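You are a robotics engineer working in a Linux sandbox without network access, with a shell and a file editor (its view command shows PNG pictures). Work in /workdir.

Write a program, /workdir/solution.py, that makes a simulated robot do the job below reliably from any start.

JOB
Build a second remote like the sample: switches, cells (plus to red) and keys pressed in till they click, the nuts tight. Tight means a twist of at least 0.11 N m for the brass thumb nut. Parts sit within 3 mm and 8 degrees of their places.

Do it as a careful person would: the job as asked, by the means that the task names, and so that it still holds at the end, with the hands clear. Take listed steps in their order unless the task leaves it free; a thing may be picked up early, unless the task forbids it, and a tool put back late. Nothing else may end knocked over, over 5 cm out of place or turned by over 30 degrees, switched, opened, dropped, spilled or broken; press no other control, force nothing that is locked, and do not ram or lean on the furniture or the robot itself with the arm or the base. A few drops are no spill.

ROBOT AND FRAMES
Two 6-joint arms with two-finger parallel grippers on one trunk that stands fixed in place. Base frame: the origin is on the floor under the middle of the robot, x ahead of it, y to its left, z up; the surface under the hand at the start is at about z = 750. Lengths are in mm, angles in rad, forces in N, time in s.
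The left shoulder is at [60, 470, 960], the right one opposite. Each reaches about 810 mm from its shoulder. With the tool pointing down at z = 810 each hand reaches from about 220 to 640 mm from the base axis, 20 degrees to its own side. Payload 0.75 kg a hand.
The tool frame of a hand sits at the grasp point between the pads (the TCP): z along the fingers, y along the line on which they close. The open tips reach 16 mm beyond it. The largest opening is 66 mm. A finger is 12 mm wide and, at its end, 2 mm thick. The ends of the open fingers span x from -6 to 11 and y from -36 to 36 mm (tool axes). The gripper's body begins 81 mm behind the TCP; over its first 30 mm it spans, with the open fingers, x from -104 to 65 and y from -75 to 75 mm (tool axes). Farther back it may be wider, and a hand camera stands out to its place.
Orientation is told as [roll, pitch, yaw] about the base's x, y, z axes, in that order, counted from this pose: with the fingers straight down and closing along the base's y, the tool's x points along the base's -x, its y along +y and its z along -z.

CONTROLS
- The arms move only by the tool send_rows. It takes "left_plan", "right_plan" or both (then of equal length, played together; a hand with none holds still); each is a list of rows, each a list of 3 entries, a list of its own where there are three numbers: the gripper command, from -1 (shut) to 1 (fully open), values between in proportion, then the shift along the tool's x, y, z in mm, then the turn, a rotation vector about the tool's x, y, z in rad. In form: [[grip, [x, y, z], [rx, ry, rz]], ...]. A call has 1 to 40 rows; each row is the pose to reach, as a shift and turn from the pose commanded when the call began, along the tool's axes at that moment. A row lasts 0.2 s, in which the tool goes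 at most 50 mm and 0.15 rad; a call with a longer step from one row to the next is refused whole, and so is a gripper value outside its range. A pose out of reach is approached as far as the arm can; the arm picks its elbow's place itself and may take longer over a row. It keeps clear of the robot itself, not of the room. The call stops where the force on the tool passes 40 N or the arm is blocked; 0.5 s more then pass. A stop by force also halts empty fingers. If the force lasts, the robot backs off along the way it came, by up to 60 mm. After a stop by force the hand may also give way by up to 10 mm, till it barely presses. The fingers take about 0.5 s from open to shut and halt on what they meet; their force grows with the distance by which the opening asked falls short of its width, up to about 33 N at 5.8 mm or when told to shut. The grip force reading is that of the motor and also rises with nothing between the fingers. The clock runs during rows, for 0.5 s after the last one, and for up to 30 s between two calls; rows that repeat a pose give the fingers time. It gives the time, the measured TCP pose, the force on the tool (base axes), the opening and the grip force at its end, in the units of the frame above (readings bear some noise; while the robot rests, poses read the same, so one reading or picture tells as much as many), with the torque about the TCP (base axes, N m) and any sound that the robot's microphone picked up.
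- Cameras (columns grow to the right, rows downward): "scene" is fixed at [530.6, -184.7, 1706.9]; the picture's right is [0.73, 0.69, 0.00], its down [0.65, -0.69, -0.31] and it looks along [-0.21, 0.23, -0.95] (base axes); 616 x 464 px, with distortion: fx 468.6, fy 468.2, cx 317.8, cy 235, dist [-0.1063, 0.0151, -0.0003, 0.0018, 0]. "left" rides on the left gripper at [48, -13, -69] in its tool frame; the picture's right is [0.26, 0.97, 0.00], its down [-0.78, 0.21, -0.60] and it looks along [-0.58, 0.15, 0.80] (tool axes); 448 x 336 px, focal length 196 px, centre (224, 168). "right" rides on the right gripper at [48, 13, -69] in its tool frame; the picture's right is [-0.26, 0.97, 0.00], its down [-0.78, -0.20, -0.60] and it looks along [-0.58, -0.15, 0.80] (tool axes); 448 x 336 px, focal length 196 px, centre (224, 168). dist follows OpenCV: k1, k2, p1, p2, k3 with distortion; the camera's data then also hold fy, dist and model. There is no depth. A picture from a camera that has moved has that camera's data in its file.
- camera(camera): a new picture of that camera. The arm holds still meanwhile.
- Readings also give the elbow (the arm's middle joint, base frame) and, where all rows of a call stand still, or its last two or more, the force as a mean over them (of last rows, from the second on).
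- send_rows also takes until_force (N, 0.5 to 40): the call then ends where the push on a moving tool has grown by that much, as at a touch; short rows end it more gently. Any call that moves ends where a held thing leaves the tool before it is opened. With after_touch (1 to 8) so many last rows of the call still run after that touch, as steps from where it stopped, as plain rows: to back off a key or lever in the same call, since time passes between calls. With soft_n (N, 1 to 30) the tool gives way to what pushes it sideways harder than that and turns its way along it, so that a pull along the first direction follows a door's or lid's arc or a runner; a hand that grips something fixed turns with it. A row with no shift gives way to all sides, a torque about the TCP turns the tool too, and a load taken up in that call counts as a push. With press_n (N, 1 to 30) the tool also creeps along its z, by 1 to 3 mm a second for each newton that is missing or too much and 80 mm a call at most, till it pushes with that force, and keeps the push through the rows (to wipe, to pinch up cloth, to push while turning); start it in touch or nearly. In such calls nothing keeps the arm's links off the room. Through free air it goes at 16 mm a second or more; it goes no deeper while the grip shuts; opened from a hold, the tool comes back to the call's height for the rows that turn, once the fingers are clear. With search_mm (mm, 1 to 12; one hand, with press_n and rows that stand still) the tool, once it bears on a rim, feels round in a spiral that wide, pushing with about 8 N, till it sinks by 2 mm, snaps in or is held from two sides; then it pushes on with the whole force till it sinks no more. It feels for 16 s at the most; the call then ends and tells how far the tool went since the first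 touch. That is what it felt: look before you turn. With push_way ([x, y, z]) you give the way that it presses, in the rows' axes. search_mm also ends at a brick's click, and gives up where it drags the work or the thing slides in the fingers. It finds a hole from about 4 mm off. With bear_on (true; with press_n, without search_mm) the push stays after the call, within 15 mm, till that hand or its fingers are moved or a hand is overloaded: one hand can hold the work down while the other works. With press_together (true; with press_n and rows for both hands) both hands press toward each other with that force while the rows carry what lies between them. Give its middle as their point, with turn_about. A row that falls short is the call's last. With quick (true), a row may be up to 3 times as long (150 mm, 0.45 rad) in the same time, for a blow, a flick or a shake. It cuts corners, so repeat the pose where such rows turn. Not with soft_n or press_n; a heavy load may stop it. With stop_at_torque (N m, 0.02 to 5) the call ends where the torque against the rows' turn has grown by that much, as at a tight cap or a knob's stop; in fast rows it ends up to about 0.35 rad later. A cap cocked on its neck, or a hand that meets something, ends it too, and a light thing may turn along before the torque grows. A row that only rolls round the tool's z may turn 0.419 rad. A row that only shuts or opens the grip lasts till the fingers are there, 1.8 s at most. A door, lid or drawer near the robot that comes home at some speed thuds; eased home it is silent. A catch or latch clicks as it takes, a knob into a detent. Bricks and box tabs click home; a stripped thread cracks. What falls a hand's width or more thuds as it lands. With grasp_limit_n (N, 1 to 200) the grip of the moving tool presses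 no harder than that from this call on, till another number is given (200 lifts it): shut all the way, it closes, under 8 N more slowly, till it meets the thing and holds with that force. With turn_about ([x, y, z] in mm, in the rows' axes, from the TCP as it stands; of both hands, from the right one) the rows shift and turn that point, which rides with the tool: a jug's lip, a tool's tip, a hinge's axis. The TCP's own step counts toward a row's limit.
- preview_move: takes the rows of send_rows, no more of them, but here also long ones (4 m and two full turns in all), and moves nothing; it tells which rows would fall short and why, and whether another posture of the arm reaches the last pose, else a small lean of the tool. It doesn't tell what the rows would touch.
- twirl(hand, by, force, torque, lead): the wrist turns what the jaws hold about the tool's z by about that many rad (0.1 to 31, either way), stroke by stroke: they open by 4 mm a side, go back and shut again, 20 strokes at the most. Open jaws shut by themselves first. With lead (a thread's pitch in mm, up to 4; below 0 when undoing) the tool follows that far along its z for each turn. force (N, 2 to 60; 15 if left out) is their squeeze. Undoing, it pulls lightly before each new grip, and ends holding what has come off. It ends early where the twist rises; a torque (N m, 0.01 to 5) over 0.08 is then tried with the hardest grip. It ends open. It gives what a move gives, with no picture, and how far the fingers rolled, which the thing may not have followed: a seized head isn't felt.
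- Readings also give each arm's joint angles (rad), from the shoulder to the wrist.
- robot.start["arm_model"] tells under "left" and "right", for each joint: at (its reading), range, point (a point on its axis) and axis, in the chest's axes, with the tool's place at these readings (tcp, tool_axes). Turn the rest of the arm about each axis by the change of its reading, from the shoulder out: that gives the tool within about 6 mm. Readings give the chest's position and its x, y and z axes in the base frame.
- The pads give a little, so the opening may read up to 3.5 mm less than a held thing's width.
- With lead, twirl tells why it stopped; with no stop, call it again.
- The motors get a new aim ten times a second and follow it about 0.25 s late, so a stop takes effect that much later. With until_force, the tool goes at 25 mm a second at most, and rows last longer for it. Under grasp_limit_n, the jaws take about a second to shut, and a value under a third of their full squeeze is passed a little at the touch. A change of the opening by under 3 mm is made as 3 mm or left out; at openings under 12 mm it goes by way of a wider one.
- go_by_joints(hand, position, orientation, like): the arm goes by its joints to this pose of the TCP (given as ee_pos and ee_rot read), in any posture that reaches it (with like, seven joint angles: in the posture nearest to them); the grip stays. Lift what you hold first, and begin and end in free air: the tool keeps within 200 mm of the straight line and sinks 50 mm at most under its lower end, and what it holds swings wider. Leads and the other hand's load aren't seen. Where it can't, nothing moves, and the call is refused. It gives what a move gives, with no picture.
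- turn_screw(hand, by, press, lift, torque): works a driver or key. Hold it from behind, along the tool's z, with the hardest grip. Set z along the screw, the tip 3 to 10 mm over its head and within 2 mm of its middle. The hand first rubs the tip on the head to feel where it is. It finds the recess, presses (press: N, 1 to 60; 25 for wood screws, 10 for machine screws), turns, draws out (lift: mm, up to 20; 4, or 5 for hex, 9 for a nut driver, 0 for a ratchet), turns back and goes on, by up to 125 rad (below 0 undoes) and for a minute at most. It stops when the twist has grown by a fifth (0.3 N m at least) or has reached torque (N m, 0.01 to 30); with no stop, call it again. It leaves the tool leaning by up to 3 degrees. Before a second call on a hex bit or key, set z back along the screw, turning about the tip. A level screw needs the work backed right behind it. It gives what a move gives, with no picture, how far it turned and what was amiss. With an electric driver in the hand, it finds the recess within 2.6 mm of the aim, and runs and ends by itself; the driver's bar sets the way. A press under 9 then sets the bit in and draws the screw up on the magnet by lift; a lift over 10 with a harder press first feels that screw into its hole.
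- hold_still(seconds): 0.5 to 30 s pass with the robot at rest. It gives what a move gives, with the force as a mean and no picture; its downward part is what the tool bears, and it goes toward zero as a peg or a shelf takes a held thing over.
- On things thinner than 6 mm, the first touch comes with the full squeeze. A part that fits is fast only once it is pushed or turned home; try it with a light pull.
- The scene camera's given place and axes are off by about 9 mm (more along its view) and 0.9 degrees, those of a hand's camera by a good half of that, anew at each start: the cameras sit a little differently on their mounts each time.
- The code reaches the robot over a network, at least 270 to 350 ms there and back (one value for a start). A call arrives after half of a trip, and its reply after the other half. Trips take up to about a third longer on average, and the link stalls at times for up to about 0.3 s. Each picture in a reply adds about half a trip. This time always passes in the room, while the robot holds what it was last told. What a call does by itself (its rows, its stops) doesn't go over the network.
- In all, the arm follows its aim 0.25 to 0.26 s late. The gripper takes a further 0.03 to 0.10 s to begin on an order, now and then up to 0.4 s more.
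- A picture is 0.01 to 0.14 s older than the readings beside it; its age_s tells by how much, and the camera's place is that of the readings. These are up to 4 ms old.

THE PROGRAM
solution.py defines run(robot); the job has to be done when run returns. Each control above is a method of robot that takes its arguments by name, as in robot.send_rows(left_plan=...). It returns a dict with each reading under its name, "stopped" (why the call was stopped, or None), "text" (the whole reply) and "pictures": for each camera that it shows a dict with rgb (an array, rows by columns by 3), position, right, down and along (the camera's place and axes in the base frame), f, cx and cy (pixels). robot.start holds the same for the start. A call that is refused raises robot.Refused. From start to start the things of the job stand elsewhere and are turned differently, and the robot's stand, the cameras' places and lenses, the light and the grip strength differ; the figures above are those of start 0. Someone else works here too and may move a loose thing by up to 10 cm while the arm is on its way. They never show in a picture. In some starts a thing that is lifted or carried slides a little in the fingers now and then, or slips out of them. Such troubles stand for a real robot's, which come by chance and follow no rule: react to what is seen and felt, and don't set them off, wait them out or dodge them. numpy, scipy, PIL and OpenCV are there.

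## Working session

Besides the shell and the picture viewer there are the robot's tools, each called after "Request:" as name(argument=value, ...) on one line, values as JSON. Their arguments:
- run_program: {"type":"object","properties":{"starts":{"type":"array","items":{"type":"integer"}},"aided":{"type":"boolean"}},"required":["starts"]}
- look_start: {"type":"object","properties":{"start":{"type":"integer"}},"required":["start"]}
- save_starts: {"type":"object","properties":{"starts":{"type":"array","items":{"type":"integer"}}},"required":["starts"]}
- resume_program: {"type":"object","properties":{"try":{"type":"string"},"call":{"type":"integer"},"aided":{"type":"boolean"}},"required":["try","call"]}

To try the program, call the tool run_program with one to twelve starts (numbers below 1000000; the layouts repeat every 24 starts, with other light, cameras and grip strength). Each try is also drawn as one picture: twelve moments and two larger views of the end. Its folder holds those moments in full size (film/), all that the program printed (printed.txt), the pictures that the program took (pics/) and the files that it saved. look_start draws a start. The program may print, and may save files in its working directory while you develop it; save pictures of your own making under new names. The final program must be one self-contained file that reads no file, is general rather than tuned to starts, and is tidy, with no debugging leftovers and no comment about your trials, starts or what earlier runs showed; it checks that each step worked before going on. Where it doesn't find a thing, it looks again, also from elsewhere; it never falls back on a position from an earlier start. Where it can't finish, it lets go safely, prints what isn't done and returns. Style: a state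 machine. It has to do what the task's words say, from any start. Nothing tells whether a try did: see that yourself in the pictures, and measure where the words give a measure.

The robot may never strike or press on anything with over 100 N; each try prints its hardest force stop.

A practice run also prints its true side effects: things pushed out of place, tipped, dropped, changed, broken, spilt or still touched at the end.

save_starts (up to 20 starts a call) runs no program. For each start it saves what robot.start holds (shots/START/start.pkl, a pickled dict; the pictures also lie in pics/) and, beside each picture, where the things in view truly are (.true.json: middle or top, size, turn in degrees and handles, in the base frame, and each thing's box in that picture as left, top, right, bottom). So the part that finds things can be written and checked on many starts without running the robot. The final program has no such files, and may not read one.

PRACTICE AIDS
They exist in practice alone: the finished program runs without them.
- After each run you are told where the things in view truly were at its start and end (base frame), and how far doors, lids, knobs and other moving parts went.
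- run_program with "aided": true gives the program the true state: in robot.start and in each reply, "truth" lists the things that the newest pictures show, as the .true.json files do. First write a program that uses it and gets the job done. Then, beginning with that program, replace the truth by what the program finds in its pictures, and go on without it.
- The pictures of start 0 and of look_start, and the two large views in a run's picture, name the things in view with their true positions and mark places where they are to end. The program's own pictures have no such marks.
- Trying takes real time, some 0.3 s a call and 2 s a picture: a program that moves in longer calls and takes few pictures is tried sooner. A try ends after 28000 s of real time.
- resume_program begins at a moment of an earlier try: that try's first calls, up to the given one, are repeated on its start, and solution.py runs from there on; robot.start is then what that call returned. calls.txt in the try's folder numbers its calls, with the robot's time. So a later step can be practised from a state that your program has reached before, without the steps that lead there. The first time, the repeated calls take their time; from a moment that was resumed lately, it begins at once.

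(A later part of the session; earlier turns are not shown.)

```bash
cd /workdir; wc -l src/*.py exp/*.py; ls runs tmp
```

```text
   91 src/10_base.py
  207 src/20_arm.py
  203 src/30_view.py
  149 src/40_board.py
  247 src/50_parts.py
  203 src/60_hand.py
  113 src/70_plan.py
   28 src/75_bench.py
   24 exp/e1.py
   35 exp/e2.py
   70 exp/e3.py
   26 exp/e3m.py
   12 exp/e4.py
   35 exp/spy.py
 1443 total
runs:
002_start1
004_start8
005_start32
005_start8
006_start24
006_start25
006_start26
006_start27
006_start28
006_start30
006_start37
006_start38
007_start24
007_start27
007_start44
008_start24
009_start24
010_start24
011_start24

tmp:
a.png
b.png
body.pkl
c1.png
c2.png
c3.png
cam.py
case1.py
case2.py
case3.py
cl.py
dev.py
fing.pkl
fing.py
fing2.pkl
fing2.py
fing3.py
fit0.py
fit1.py
fit2.py
fit3.py
fit4.py
fit5.py
fit6.py
fit7.py
fr.pkl
geo.py
k0.py
k1.py
k2.py
k3.py
mos.py
off.npy
parts_007_start24.pkl
parts_007_start27.pkl
plot.py
poses.pkl
poses2.pkl
sh.py
sw1.py
t1.py
t10.py
t11.py
t12.py
t13.py
t14.py
t15.py
t2.py
t3.py
t4.py
t5.py
t6.py
t7.py
t8.py
t9.py
v0.py
v1.py
v2.py
v3.py
v4.py
v5.py
```

```bash
cd /workdir; cat src/10_base.py src/20_arm.py src/30_view.py
```

```text
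"""Builds a second remote like the sample.

Lengths are in mm, angles in rad and forces in N. Poses are 4 x 4 matrices in the frame of the
project board: the origin is the middle of its top, y runs along it and z points up. A step is a
small change of a pose: a shift, then a turn about the pose's own origin, both in board axes.
"""
import itertools
from functools import cached_property

import cv2
import numpy as np
from scipy.spatial import ConvexHull
from scipy.spatial.transform import Rotation


# ---------------------------------------------------------------------------- geometry

X, Y, Z = np.eye(3)


class Setback(Exception):
    """A step did not work."""


def unit(vector):
    return vector / (np.linalg.norm(vector, axis=-1, keepdims=True) + 1e-12)


def spin(vector):
    """The rotation matrices of rotation vectors."""
    vector = np.array(vector, float)
    return Rotation.from_rotvec(vector.reshape(-1, 3)).as_matrix().reshape(vector.shape + (3,))


def spin_of(axes):
    return Rotation.from_matrix(axes).as_rotvec()


def frame(position=(0, 0, 0), axes=np.eye(3)):
    position, axes = np.asarray(position, float), np.asarray(axes, float)
    pose = np.zeros(np.broadcast_shapes(position.shape[:-1], axes.shape[:-2]) + (4, 4))
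    pose[..., :3, :3], pose[..., :3, 3], pose[..., 3, 3] = axes, position, 1
    return pose


def inverse(pose):
    axes = np.swapaxes(pose[..., :3, :3], -1, -2)
    return frame(-(axes @ pose[..., :3, 3:])[..., 0], axes)


def carry(pose, points):
    """Points given in the pose's own frame, seen from outside."""
    return np.asarray(points, float) @ np.swapaxes(pose[..., :3, :3], -1, -2) + pose[..., None, :3, 3]


def shifted(pose, shift):
    return frame(pose[..., :3, 3] + shift, pose[..., :3, :3])


def stepped(pose, step):
    return frame(pose[:3, 3] + step[:3], spin(step[3:]) @ pose[:3, :3])


def step_between(start, end):
    return np.r_[end[:3, 3] - start[:3, 3], spin_of(end[:3, :3] @ start[:3, :3].T)]


def spread(shift, turn):
    """The covariance of a step with these standard deviations."""
    return np.diag(np.r_[np.ones(3) * shift, np.ones(3) * turn] ** 2)


def box(x, y, z):
    return np.array(list(itertools.product(x, y, z)), float)


def drum(radius, low, high, sides=20):
    """The corners of a round piece about the z axis."""
    angles = np.arange(sides) * 2 * np.pi / sides
    return np.array([(radius * np.cos(a), radius * np.sin(a), z) for z in (low, high) for a in angles])


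def robust_solve(slopes, offsets, weights, prior, prior_step, scales):
    """The step that best explains the offsets (px), ignoring strays, and its covariance."""
    known = np.linalg.inv(prior)
    step = np.zeros(len(prior))
    for scale in scales:
        trust = weights / (1 + ((offsets - slopes @ step) / scale) ** 2) ** 2 / np.maximum(scale, .6) ** 2
        covariance = np.linalg.inv(slopes.T @ (slopes * trust[:, None]) + known)
        step = covariance @ (slopes.T @ (trust * offsets) + known @ prior_step)
    return step, covariance


# ---------------------------------------------------------------------------- the arms

POINT_DOWN = np.diag([-1., 1., -1.])
JOINT_LOW = np.array([-1.6, -1.2, .45, -2.0, .35, -2.9])
JOINT_HIGH = np.array([2.0, 1.17, 2.9, 2.0, 2.1, 2.9])
UPPER_ARM, FOREARM, HAND = np.array([59.55, 0, 300]), 300., 200.
TIP = np.array([4.8, 0, 16])                    # middle of the finger tips, in the tool frame
WIDEST = 66.


def shoulder(side):
    return np.array([60., 470. * side, 960.])


def chain(side, joints):
    """The joints' points and axes and the tool's pose, in the base frame."""
    turns = spin(np.array([-side * Z, Y, Y, -side * Z, Y, -side * Z]) * joints[:, None])
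    links = list(itertools.accumulate(turns, np.matmul))
    elbow = shoulder(side) + links[1] @ UPPER_ARM
    wrist = elbow + FOREARM * links[2][:, 2]
    points = np.array([shoulder(side)] * 2 + [elbow] + [wrist] * 3)
    axes = np.array([-side * Z, links[1][:, 1], links[2][:, 1],
                     -side * links[3][:, 2], links[4][:, 1], -side * links[5][:, 2]])
    return points, axes, frame(wrist + HAND * links[5][:, 2], links[5])


def jacobian(side, joints):
    points, axes, tool = chain(side, joints)
    return np.vstack([np.cross(axes, tool[:3, 3] - points).T, axes.T])


def joints_at(side, tool):
    """The joint angles for tool poses in the base frame; a stretched elbow where out of reach."""
    wrist = tool[..., :3, 3] - HAND * tool[..., :3, 2] - shoulder(side)
    upper, crook = np.linalg.norm(UPPER_ARM), np.arctan2(UPPER_ARM[0], UPPER_ARM[2])
    bend = np.arccos(np.clip(((wrist ** 2).sum(-1) - upper ** 2 - FOREARM ** 2) / (2 * upper * FOREARM), -1, 1))
    heading = np.arctan2(wrist[..., 1], wrist[..., 0])
    lean = (np.arctan2(np.hypot(wrist[..., 0], wrist[..., 1]), wrist[..., 2]) - crook
            - np.arctan2(FOREARM * np.sin(bend), upper + FOREARM * np.cos(bend)))
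    rest = spin(-(lean + bend + crook)[..., None] * Y) @ spin(-heading[..., None] * Z) @ tool[..., :3, :3]
    return np.stack([-side * heading, lean, bend + crook,
                     -side * np.arctan2(rest[..., 1, 2], rest[..., 0, 2]),
                     np.arccos(np.clip(rest[..., 2, 2], -1, 1)),
                     -side * np.arctan2(rest[..., 2, 1], -rest[..., 2, 0])], -1)


def friction_band(side, joints):
    """Where each joint rests from its command: the middle and half the width of that band."""
    lever = -jacobian(side, joints)[2] / 500
    middle = np.array([0, 26.2 * lever[1], 6.2, 15.9 * lever[3], 13.5 * lever[4], -1])
    half = np.array([3.2, 7.6 + 12.9 * lever[1], 9.5, 2.6, 5.5, 3.1])
    return middle / 1000, half / 1000


class Calibration:
    """A Kalman filter for where the tool truly is on the board, given the joints as read.

    Its state: the board's place and turn in the base frame (4), each joint's offset, sag and
    gain (18), and a remainder that holds only near the posture of the last picture (6).
    """
    REMAINDER = spread(.7, .003)

    def __init__(self, side, board, doubt):
        self.side = side
        self.state = np.r_[board, np.zeros(24)]
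        joint_doubt = np.r_[[.02] * 3, [.05] * 3, [.01] * 6, [.005] * 6]
        self.covariance = np.diag(np.r_[doubt, joint_doubt, np.sqrt(np.diag(self.REMAINDER))] ** 2)
        self.posture = np.full(6, 9.)

    @property
    def board(self):
        return frame(self.state[:3], spin(self.state[3] * Z))

    def terms(self, joints):
        points, axes, tool = chain(self.side, joints)
        lever = np.cross(axes, points - tool[:3, 3] + 110 * tool[:3, 2])[:, 2] / 300
        return np.hstack([np.eye(6), np.diag(lever), np.diag(joints - [.7, 0, 1.7, 0, 1.2, 0])])

    def nearness(self, joints):
        return np.exp(-((joints - self.posture) ** 2).sum() / .3)

    def tool(self, joints):
        true_joints = joints + self.terms(joints) @ self.state[4:22]
        pose = inverse(self.board) @ chain(self.side, true_joints)[2]
        return stepped(pose, self.nearness(joints) * self.state[22:])

    def rough_joints(self, tool):
        return joints_at(self.side, self.board @ tool) - self.state[4:10]

    def joints(self, tool):
        aim = joints = self.rough_joints(tool)
        for _ in range(3):
            miss = aim - self.rough_joints(self.tool(joints))
            joints = joints + (miss + np.pi) % (2 * np.pi) - np.pi
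        return joints

    def expect(self, joints):
        """The tool's pose and its covariance, before a picture is taken."""
        near = self.nearness(joints)
        fade = np.r_[np.ones(22), np.full(6, near)]
        self.state *= fade
        self.covariance *= np.outer(fade, fade)
        self.covariance[22:, 22:] += (1 - near ** 2) * self.REMAINDER + spread(.2, .001)
        self.posture = joints
        tool = self.tool(joints)
        to_board = np.kron(np.eye(2), self.board[:3, :3].T)
        self.slopes = np.c_[-to_board[:, :3], -np.r_[np.cross(Z, tool[:3, 3]), Z],
                            to_board @ jacobian(self.side, joints) @ self.terms(joints), np.eye(6)]
        return tool, self.slopes @ self.covariance @ self.slopes.T

    def learn(self, step, covariance):
        """Takes in what the picture made of the expected pose."""
        expected = self.slopes @ self.covariance @ self.slopes.T
        gain = self.covariance @ self.slopes.T @ np.linalg.inv(expected)
        self.state += gain @ step
        self.covariance -= gain @ (expected - covariance) @ gain.T


class Arm:
    """Moves one arm, allowing for the sag and the friction of its joints."""

    def __init__(self, robot, name):
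        self.robot, self.name = robot, name
        self.side = 1 if name == "left" else -1
        self.calibration = None
        self.grip = WIDEST
        self.take_in(robot.start)
        self.reset_command()
        along = unit(np.array([-.577, .153 * self.side, .802]))
        down = unit(np.cross(along, [.258 * self.side, .966, 0]))
        self.mount = frame([47.8, -12.7 * self.side, -69.6], np.c_[np.cross(down, along), down, along])

    def take_in(self, reply):
        self.reply = reply
        axes = Rotation.from_euler("xyz", reply[self.name + "_ee_rot"]).as_matrix() @ POINT_DOWN
        self.joints = joints_at(self.side, frame(reply[self.name + "_ee_pos"], axes))
        self.opening = reply[self.name + "_grip_width"]
        self.force = np.array(reply.get(self.name + "_mean force", reply[self.name + "_ft_force"]))

    @property
    def tool(self):
        return self.calibration.tool(self.joints)

    def send(self, commands, grips=None, **options):
        """Plays joint commands, one a row, with more rows put in where a step is too long."""
        poses, openings = [], []
        for joints, grip in zip(commands, np.broadcast_to(self.grip if grips is None else grips, len(commands))):
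            last = poses[-1] if poses else self.command
            step = step_between(last, chain(self.side, joints)[2])
            count = 1 + int(max(np.linalg.norm(step[:3]) / 49, np.linalg.norm(step[3:]) / .148))
            poses += [stepped(last, step * (k + 1) / count) for k in range(count)]
            openings += [grip] * count
        for first in range(0, len(poses), 40):
            relative = inverse(self.command) @ np.array(poses[first:first + 40])
            rows = [[float(2 * grip / WIDEST - 1), pose[:3, 3].tolist(), spin_of(pose[:3, :3]).tolist()]
                    for pose, grip in zip(relative, openings[first:])]
            self.take_in(self.robot.send_rows(**{self.name + "_plan": rows}, **options))
            self.command, self.grip = poses[first + len(rows) - 1], openings[first + len(rows) - 1]
            if self.reply["stopped"]:
                self.command, self.trust = chain(self.side, self.joints)[2], 1
                raise Setback(f"the {self.name} arm was {self.reply['stopped']}")
            if "out of reach" in self.reply["text"]:
                self.reset_command()

    def reset_command(self, share=1.):
        """Shifts the pose believed to be commanded toward the one that the joints' rest points to."""
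        resting = chain(self.side, self.joints - friction_band(self.side, self.joints)[0])[2]
        self.command = resting if share == 1 else stepped(self.command, share * step_between(self.command, resting))
        self.trust = 1 if share == 1 else self.trust + 1

    def follow(self, path, grip=None):
        """Draws the joints along a path through free air."""
        self.send(self.leading(path), grip)
        self.reset_command(max(1 / (self.trust + .5), .2))

    def leading(self, path):
        """The commands that draw the joints along a path and then leave them at rest there."""
        commands, lead = [], np.zeros(6)
        for before, joints in zip([self.joints] + list(path), path):
            middle, half = friction_band(self.side, joints)
            lead = np.clip(lead + (joints - before) / .0008, -1, 1)
            commands.append(joints - middle + lead * half)
        return commands + [commands[-1]] * 2 + [path[-1] - middle]

    def line(self, start, goal, pace):
        step = step_between(start, goal)
        count = 1 + int(max(np.linalg.norm(step[:3]) / pace, np.linalg.norm(step[3:]) / .1))
        return [self.calibration.joints(stepped(start, step * (k + 1) / count)) for k in range(count)]

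    def move(self, goal, pace=10., grip=None):
        """Goes straight to a pose, pace mm a row."""
        self.follow(self.line(self.tool, goal, pace), grip)

    def miss(self, goal):
        """How far the finger tips are from where they would be at the goal."""
        return carry(goal, [TIP])[0] - carry(self.tool, [TIP])[0]

    def settle(self, goal, tolerance=(.5, .5, 1.), tries=4):
        for _ in range(tries):
            if (np.abs(self.miss(goal)) < tolerance).all():
                break
            self.move(goal)

    def set_grip(self, opening, rows=1, **options):
        self.send([joints_at(self.side, self.command)] * rows, opening, **options)


# ---------------------------------------------------------------------------- pictures

# A finger is made of two convex pieces; y counts outward from half the opening.
FINGER = [np.array([(10.8, 0, 16), (-1.2, 0, 16), (8.8, 2.2, 16), (-1.2, 2.2, 16), (20.3, 5.5, -38.7),
                    (20.3, 24.6, -38.7), (-25, 7, -54), (-25, 26, -54)]),
          np.array([(x, y, z) for x, z in [(20.3, -38.7), (25.3, -44), (27.7, -48.5), (27.2, -52), (25, -55.3),
                                           (19.5, -64), (-25, -54), (-25, -81)] for y in (1.6 - .1 * z, 28)])]
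# The straight stretches of its outline: from, to, and a point inside the finger.
FINGER_EDGES = np.array([[(8.9, 3.0, 14), (14.8, 14.5, -14), (5, 3, 0)],
                         [(8.4, 0, 16.1), (1.2, 0, 16), (5, 3, 0)],
                         [(-2.2, .3, 13), (-18, 4.8, -32), (5, 3, 0)]])


def on_finger(points, side, opening):
    return (points + Y * opening / 2) * [1, side, 1]


def blurred(image, width):
    return cv2.GaussianBlur(image, (0, 0), width)


def specks(image):
    return blurred(image, .9) - blurred(image, 3.)


def picture_pose(picture):
    axes = np.c_[picture["right"], picture["down"], picture["along"]]
    return frame(picture["position"], Rotation.from_matrix(axes).as_matrix())


class View:
    """A picture, with the pose of its camera."""

    def __init__(self, picture, pose):
        self.rgb = picture["rgb"].astype(np.float32)
        self.focal = np.array([picture["f"], picture.get("fy", picture["f"])])
        self.centre = np.array([picture["cx"], picture["cy"]])
        self.lens = picture.get("dist")
        self.pose = pose
        self.free = np.ones(self.rgb.shape[:2], np.uint8)
        self.white = np.full(3, np.percentile(self.rgb, 85), np.float32)
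        self.layers = {}

    @property
    def position(self):
        return self.pose[:3, 3]

    def project(self, points):
        local = (points - self.position) @ self.pose[:3, :3]
        flat = local[..., :2] / np.maximum(local[..., 2:], 1.)
        if self.lens is not None:
            square = np.minimum((flat ** 2).sum(-1, keepdims=True), 1.5)
            flat = flat * (1 + self.lens[0] * square + self.lens[1] * square ** 2)
        return flat * self.focal + self.centre

    def ground(self, pixels, height):
        """Where the rays through these pixels meet a level plane."""
        rays = np.c_[(pixels - self.centre) / self.focal, np.ones(len(pixels))] @ self.pose[:3, :3].T
        return self.position + rays * (height - self.position[2]) / np.minimum(rays[:, 2:], -1e-3)

    def slopes(self, points, normals, pivot):
        """By how many px the points move along their normals for a step about the pivot."""
        local = (points - self.position) @ self.pose[:3, :3]
        across = np.c_[normals, -(normals * local[:, :2]).sum(1) / local[:, 2]] / local[:, 2:]
        shift = self.focal[0] * across @ self.pose[:3, :3].T
        return np.c_[shift, np.cross(points - pivot, shift)]

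    def sample(self, image, pixels, border=cv2.BORDER_REPLICATE):
        if not pixels.size:
            return np.zeros(pixels.shape[:-1] + image.shape[2:], image.dtype)
        flat = np.clip(pixels.reshape(-1, 2) - .5, -9, 9999).astype(np.float32)
        rows = np.resize(flat, (len(flat) // 1024 + 1, min(1024, len(flat)), 2))
        values = cv2.remap(image, rows, None, cv2.INTER_LINEAR, borderMode=border)
        return values.reshape((-1,) + image.shape[2:])[:len(flat)].reshape(pixels.shape[:-1] + image.shape[2:])

    def shows(self, pixels):
        return self.sample(self.free, pixels, cv2.BORDER_CONSTANT) > 0

    def cover(self, corners, margin=3):
        """Marks the pixels behind a convex piece as hidden."""
        hull = np.int32(cv2.convexHull(np.float32(np.clip(self.project(corners), -4000, 4000))))
        cv2.fillConvexPoly(self.free, hull, 0)
        cv2.polylines(self.free, [hull], True, 0, 2 * margin)

    def layer(self, name):
        """A picture in which things of one kind stand out; a clear edge is a step of about 1."""
        if name not in self.layers:
            red, green, blue = np.moveaxis(self.rgb / self.white, -1, 0)
            grey = (red + green + blue) / 3
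            self.layers[name] = {
                "light": lambda: 1.5 * np.minimum(blue, 1.1),
                "shade": lambda: np.log(grey + .05),
                "dark": lambda: -1.8 * np.sqrt(grey + .01),
                "pale green": lambda: 4 * (green - blue) / (grey + .2),
                "not green": lambda: 4 * (blue - green) / (grey + .2),
                "green": lambda: 2.5 * (green - red) / (grey + .3),
                "red": lambda: 1.5 * (red - green) / (grey + .3),
                "blue": lambda: 3 * (blue - green) / (grey + .3),
                "yellow": lambda: 1.5 * (red - blue) / (grey + .3),
                "rivet": lambda: 4 * specks(self.layer("shade")) * np.clip(5 * (.7 - blurred(grey, 3)), 0, 1),
                "button": lambda: 6 * specks(self.layer("red")),
            }[name]()
        return self.layers[name]

    def gradient(self, name, blur):
        """The layer's slopes as step heights, with none along the board's rim and the fingers."""
        if (name, blur) not in self.layers:
            image = blurred(self.layer(name), blur) * np.float32(2.5 * np.hypot(blur, .9))
            keep = cv2.erode(self.free, np.ones((3, 3)))
            if name == "dark":
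                keep = keep & ~self.rim(int(2 * blur + 3))
            self.layers[name, blur] = np.dstack(np.gradient(image)[::-1]) * keep[..., None]
        return self.layers[name, blur]

    def rim(self, width):
        """The pixels on the board's rim."""
        drawn = np.zeros_like(self.free)
        for side in np.split(RIM_POINTS, np.flatnonzero(np.diff(RIM_NORMALS, axis=0).any(1)) + 1):
            ahead = side[(side - self.position) @ self.pose[:3, 2] > 30]
            cv2.polylines(drawn, [np.int32(8 * self.project(ahead) - 4)], False, 1, width, shift=3)
        return drawn

    def profiles(self, layer, pixels, normals, reach, length=1.5):
        """The layer across edges, in half-pixel steps to 4 px beyond the reach."""
        across = np.arange(-2 * reach - 8, 2 * reach + 9) / 2
        along = np.multiply.outer(np.ones(len(pixels)) * length, [-1, -.5, 0, .5, 1])
        tangents = normals[:, ::-1] * [1, -1]
        places = (pixels[:, None, None] + across[:, None] * normals[:, None, None]
                  + along[:, :, None, None] * tangents[:, None, None])
        values = self.sample(self.layer(layer), places).mean(1)
        values = cv2.GaussianBlur(values, (5, 1), .8) if len(values) else values
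        return lambda shift: values[:, 8 + shift:values.shape[1] - 8 + shift]

    def peaks(self, response, pixels, normals, reach):
        """The offset (px) and the height of the best peak of each response within its reach."""
        middle = response.shape[1] // 2
        across = (np.arange(response.shape[1]) - middle) / 2
        score = response * np.exp(-.5 * (across / np.reshape(reach, (-1, 1))) ** 2)
        crest = (response[:, 1:-1] >= response[:, :-2]) & (response[:, 1:-1] > response[:, 2:])
        crest &= np.abs(across[1:-1]) <= np.reshape(reach, (-1, 1))
        best, rows = np.argmax(score[:, 1:-1] * crest, 1), np.arange(len(response))
        before, top, after = (response[rows, best + k] for k in range(3))
        offsets = across[best + 1] + np.clip((after - before) / (4 * (2 * top - before - after) + 1e-9), -.25, .25)
        return offsets, top * crest[rows, best] * self.shows(pixels + offsets[:, None] * normals)

    def normals(self, points, tangents, outward):
        """The pixels of points on edges, the edges' normals there and their px per mm outward."""
        pixels = self.project(points)
        normals = unit(self.project(points + tangents) - pixels)[:, ::-1] * [1, -1]
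        scale = ((self.project(points + outward) - pixels) * normals).sum(1)
        return pixels, normals * np.sign(scale)[:, None], np.abs(scale)

    def outline(self, corners, spacing=3.):
        """Points along the outline of a convex piece, and the outward normals in the picture."""
        pixels = self.project(corners)
        order = cv2.convexHull(np.float32(pixels), returnPoints=False)[:, 0]
        sides = pixels[np.roll(order, -1)] - pixels[order]
        lengths = np.minimum(np.linalg.norm(sides, axis=1), 900)
        ends = np.cumsum(lengths)
        marks = np.arange(spacing / 2, ends[-1], spacing)
        side = np.searchsorted(ends, marks)
        share = 1 - (ends[side] - marks) / lengths[side]
        points = corners[order][side] + share[:, None] * (corners[np.roll(order, -1)] - corners[order])[side]
        return points, unit(sides)[side][:, ::-1] * [1, -1]

    def inside(self, corners, pixels, margin=1.):
        """Which pixels lie within the margin of a convex piece's outline, or inside it."""
        hull = cv2.convexHull(np.float32(self.project(corners)))[:, 0]
        outward = unit(np.roll(hull, -1, 0) - hull)[:, ::-1] * [1, -1]
        return (pixels @ outward.T - (hull * outward).sum(1) < margin).all(1)


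def fit_mount(mount, shots):
    """The camera's pose on the hand, from the fingers' outlines in pictures with their openings."""
    shares = np.linspace(0, 1, 14)[:, None, None]
    best_count, best_mount = 0, mount
    for first in [(0, 0, 0), (6, 0, 0), (-6, 0, 0), (0, 6, 0), (0, -6, 0), (0, 0, 6), (0, 0, -6)]:
        pose = shifted(mount, first)
        for reach in (24, 12, 6, 3, 2):
            found = []
            for (view, opening), side in itertools.product(shots, (-1, 1)):
                start, end, core = np.moveaxis(on_finger(FINGER_EDGES, side, opening), 1, 0)
                points = (start + shares * (end - start)).reshape(-1, 3)
                tangents, inward = np.tile(unit(end - start), (14, 1)), np.tile(core, (14, 1)) - points
                view.pose = pose
                pixels, normals, _ = view.normals(points, tangents, -unit(inward))
                at = view.profiles("light", pixels, normals, reach)
                response = (at(2) - at(-2)) * (at(-6) < .6) * (np.abs(at(7) - at(5)) < .12)
                offsets, heights = view.peaks(response, pixels, normals, reach)
                found.append(np.c_[-view.slopes(points, normals, pose[:3, 3]), offsets, heights][heights > .2])
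            found = np.vstack(found)
            weights = np.minimum(found[:, 7], .6) / len(shots)
            step, _ = robust_solve(found[:, :6], found[:, 6], weights, spread(5, .01), step_between(pose, mount),
                                   np.geomspace(reach, max(.4, reach / 5), 6))
            pose = stepped(pose, step)
        count = (np.abs(found[:, 6] - found[:, :6] @ step) < .5).sum()
        if count > best_count:
            best_count, best_mount = count, pose
    if best_count < 30 * len(shots):
        raise Setback("the fingers' outlines are not clear")
    return best_mount
```

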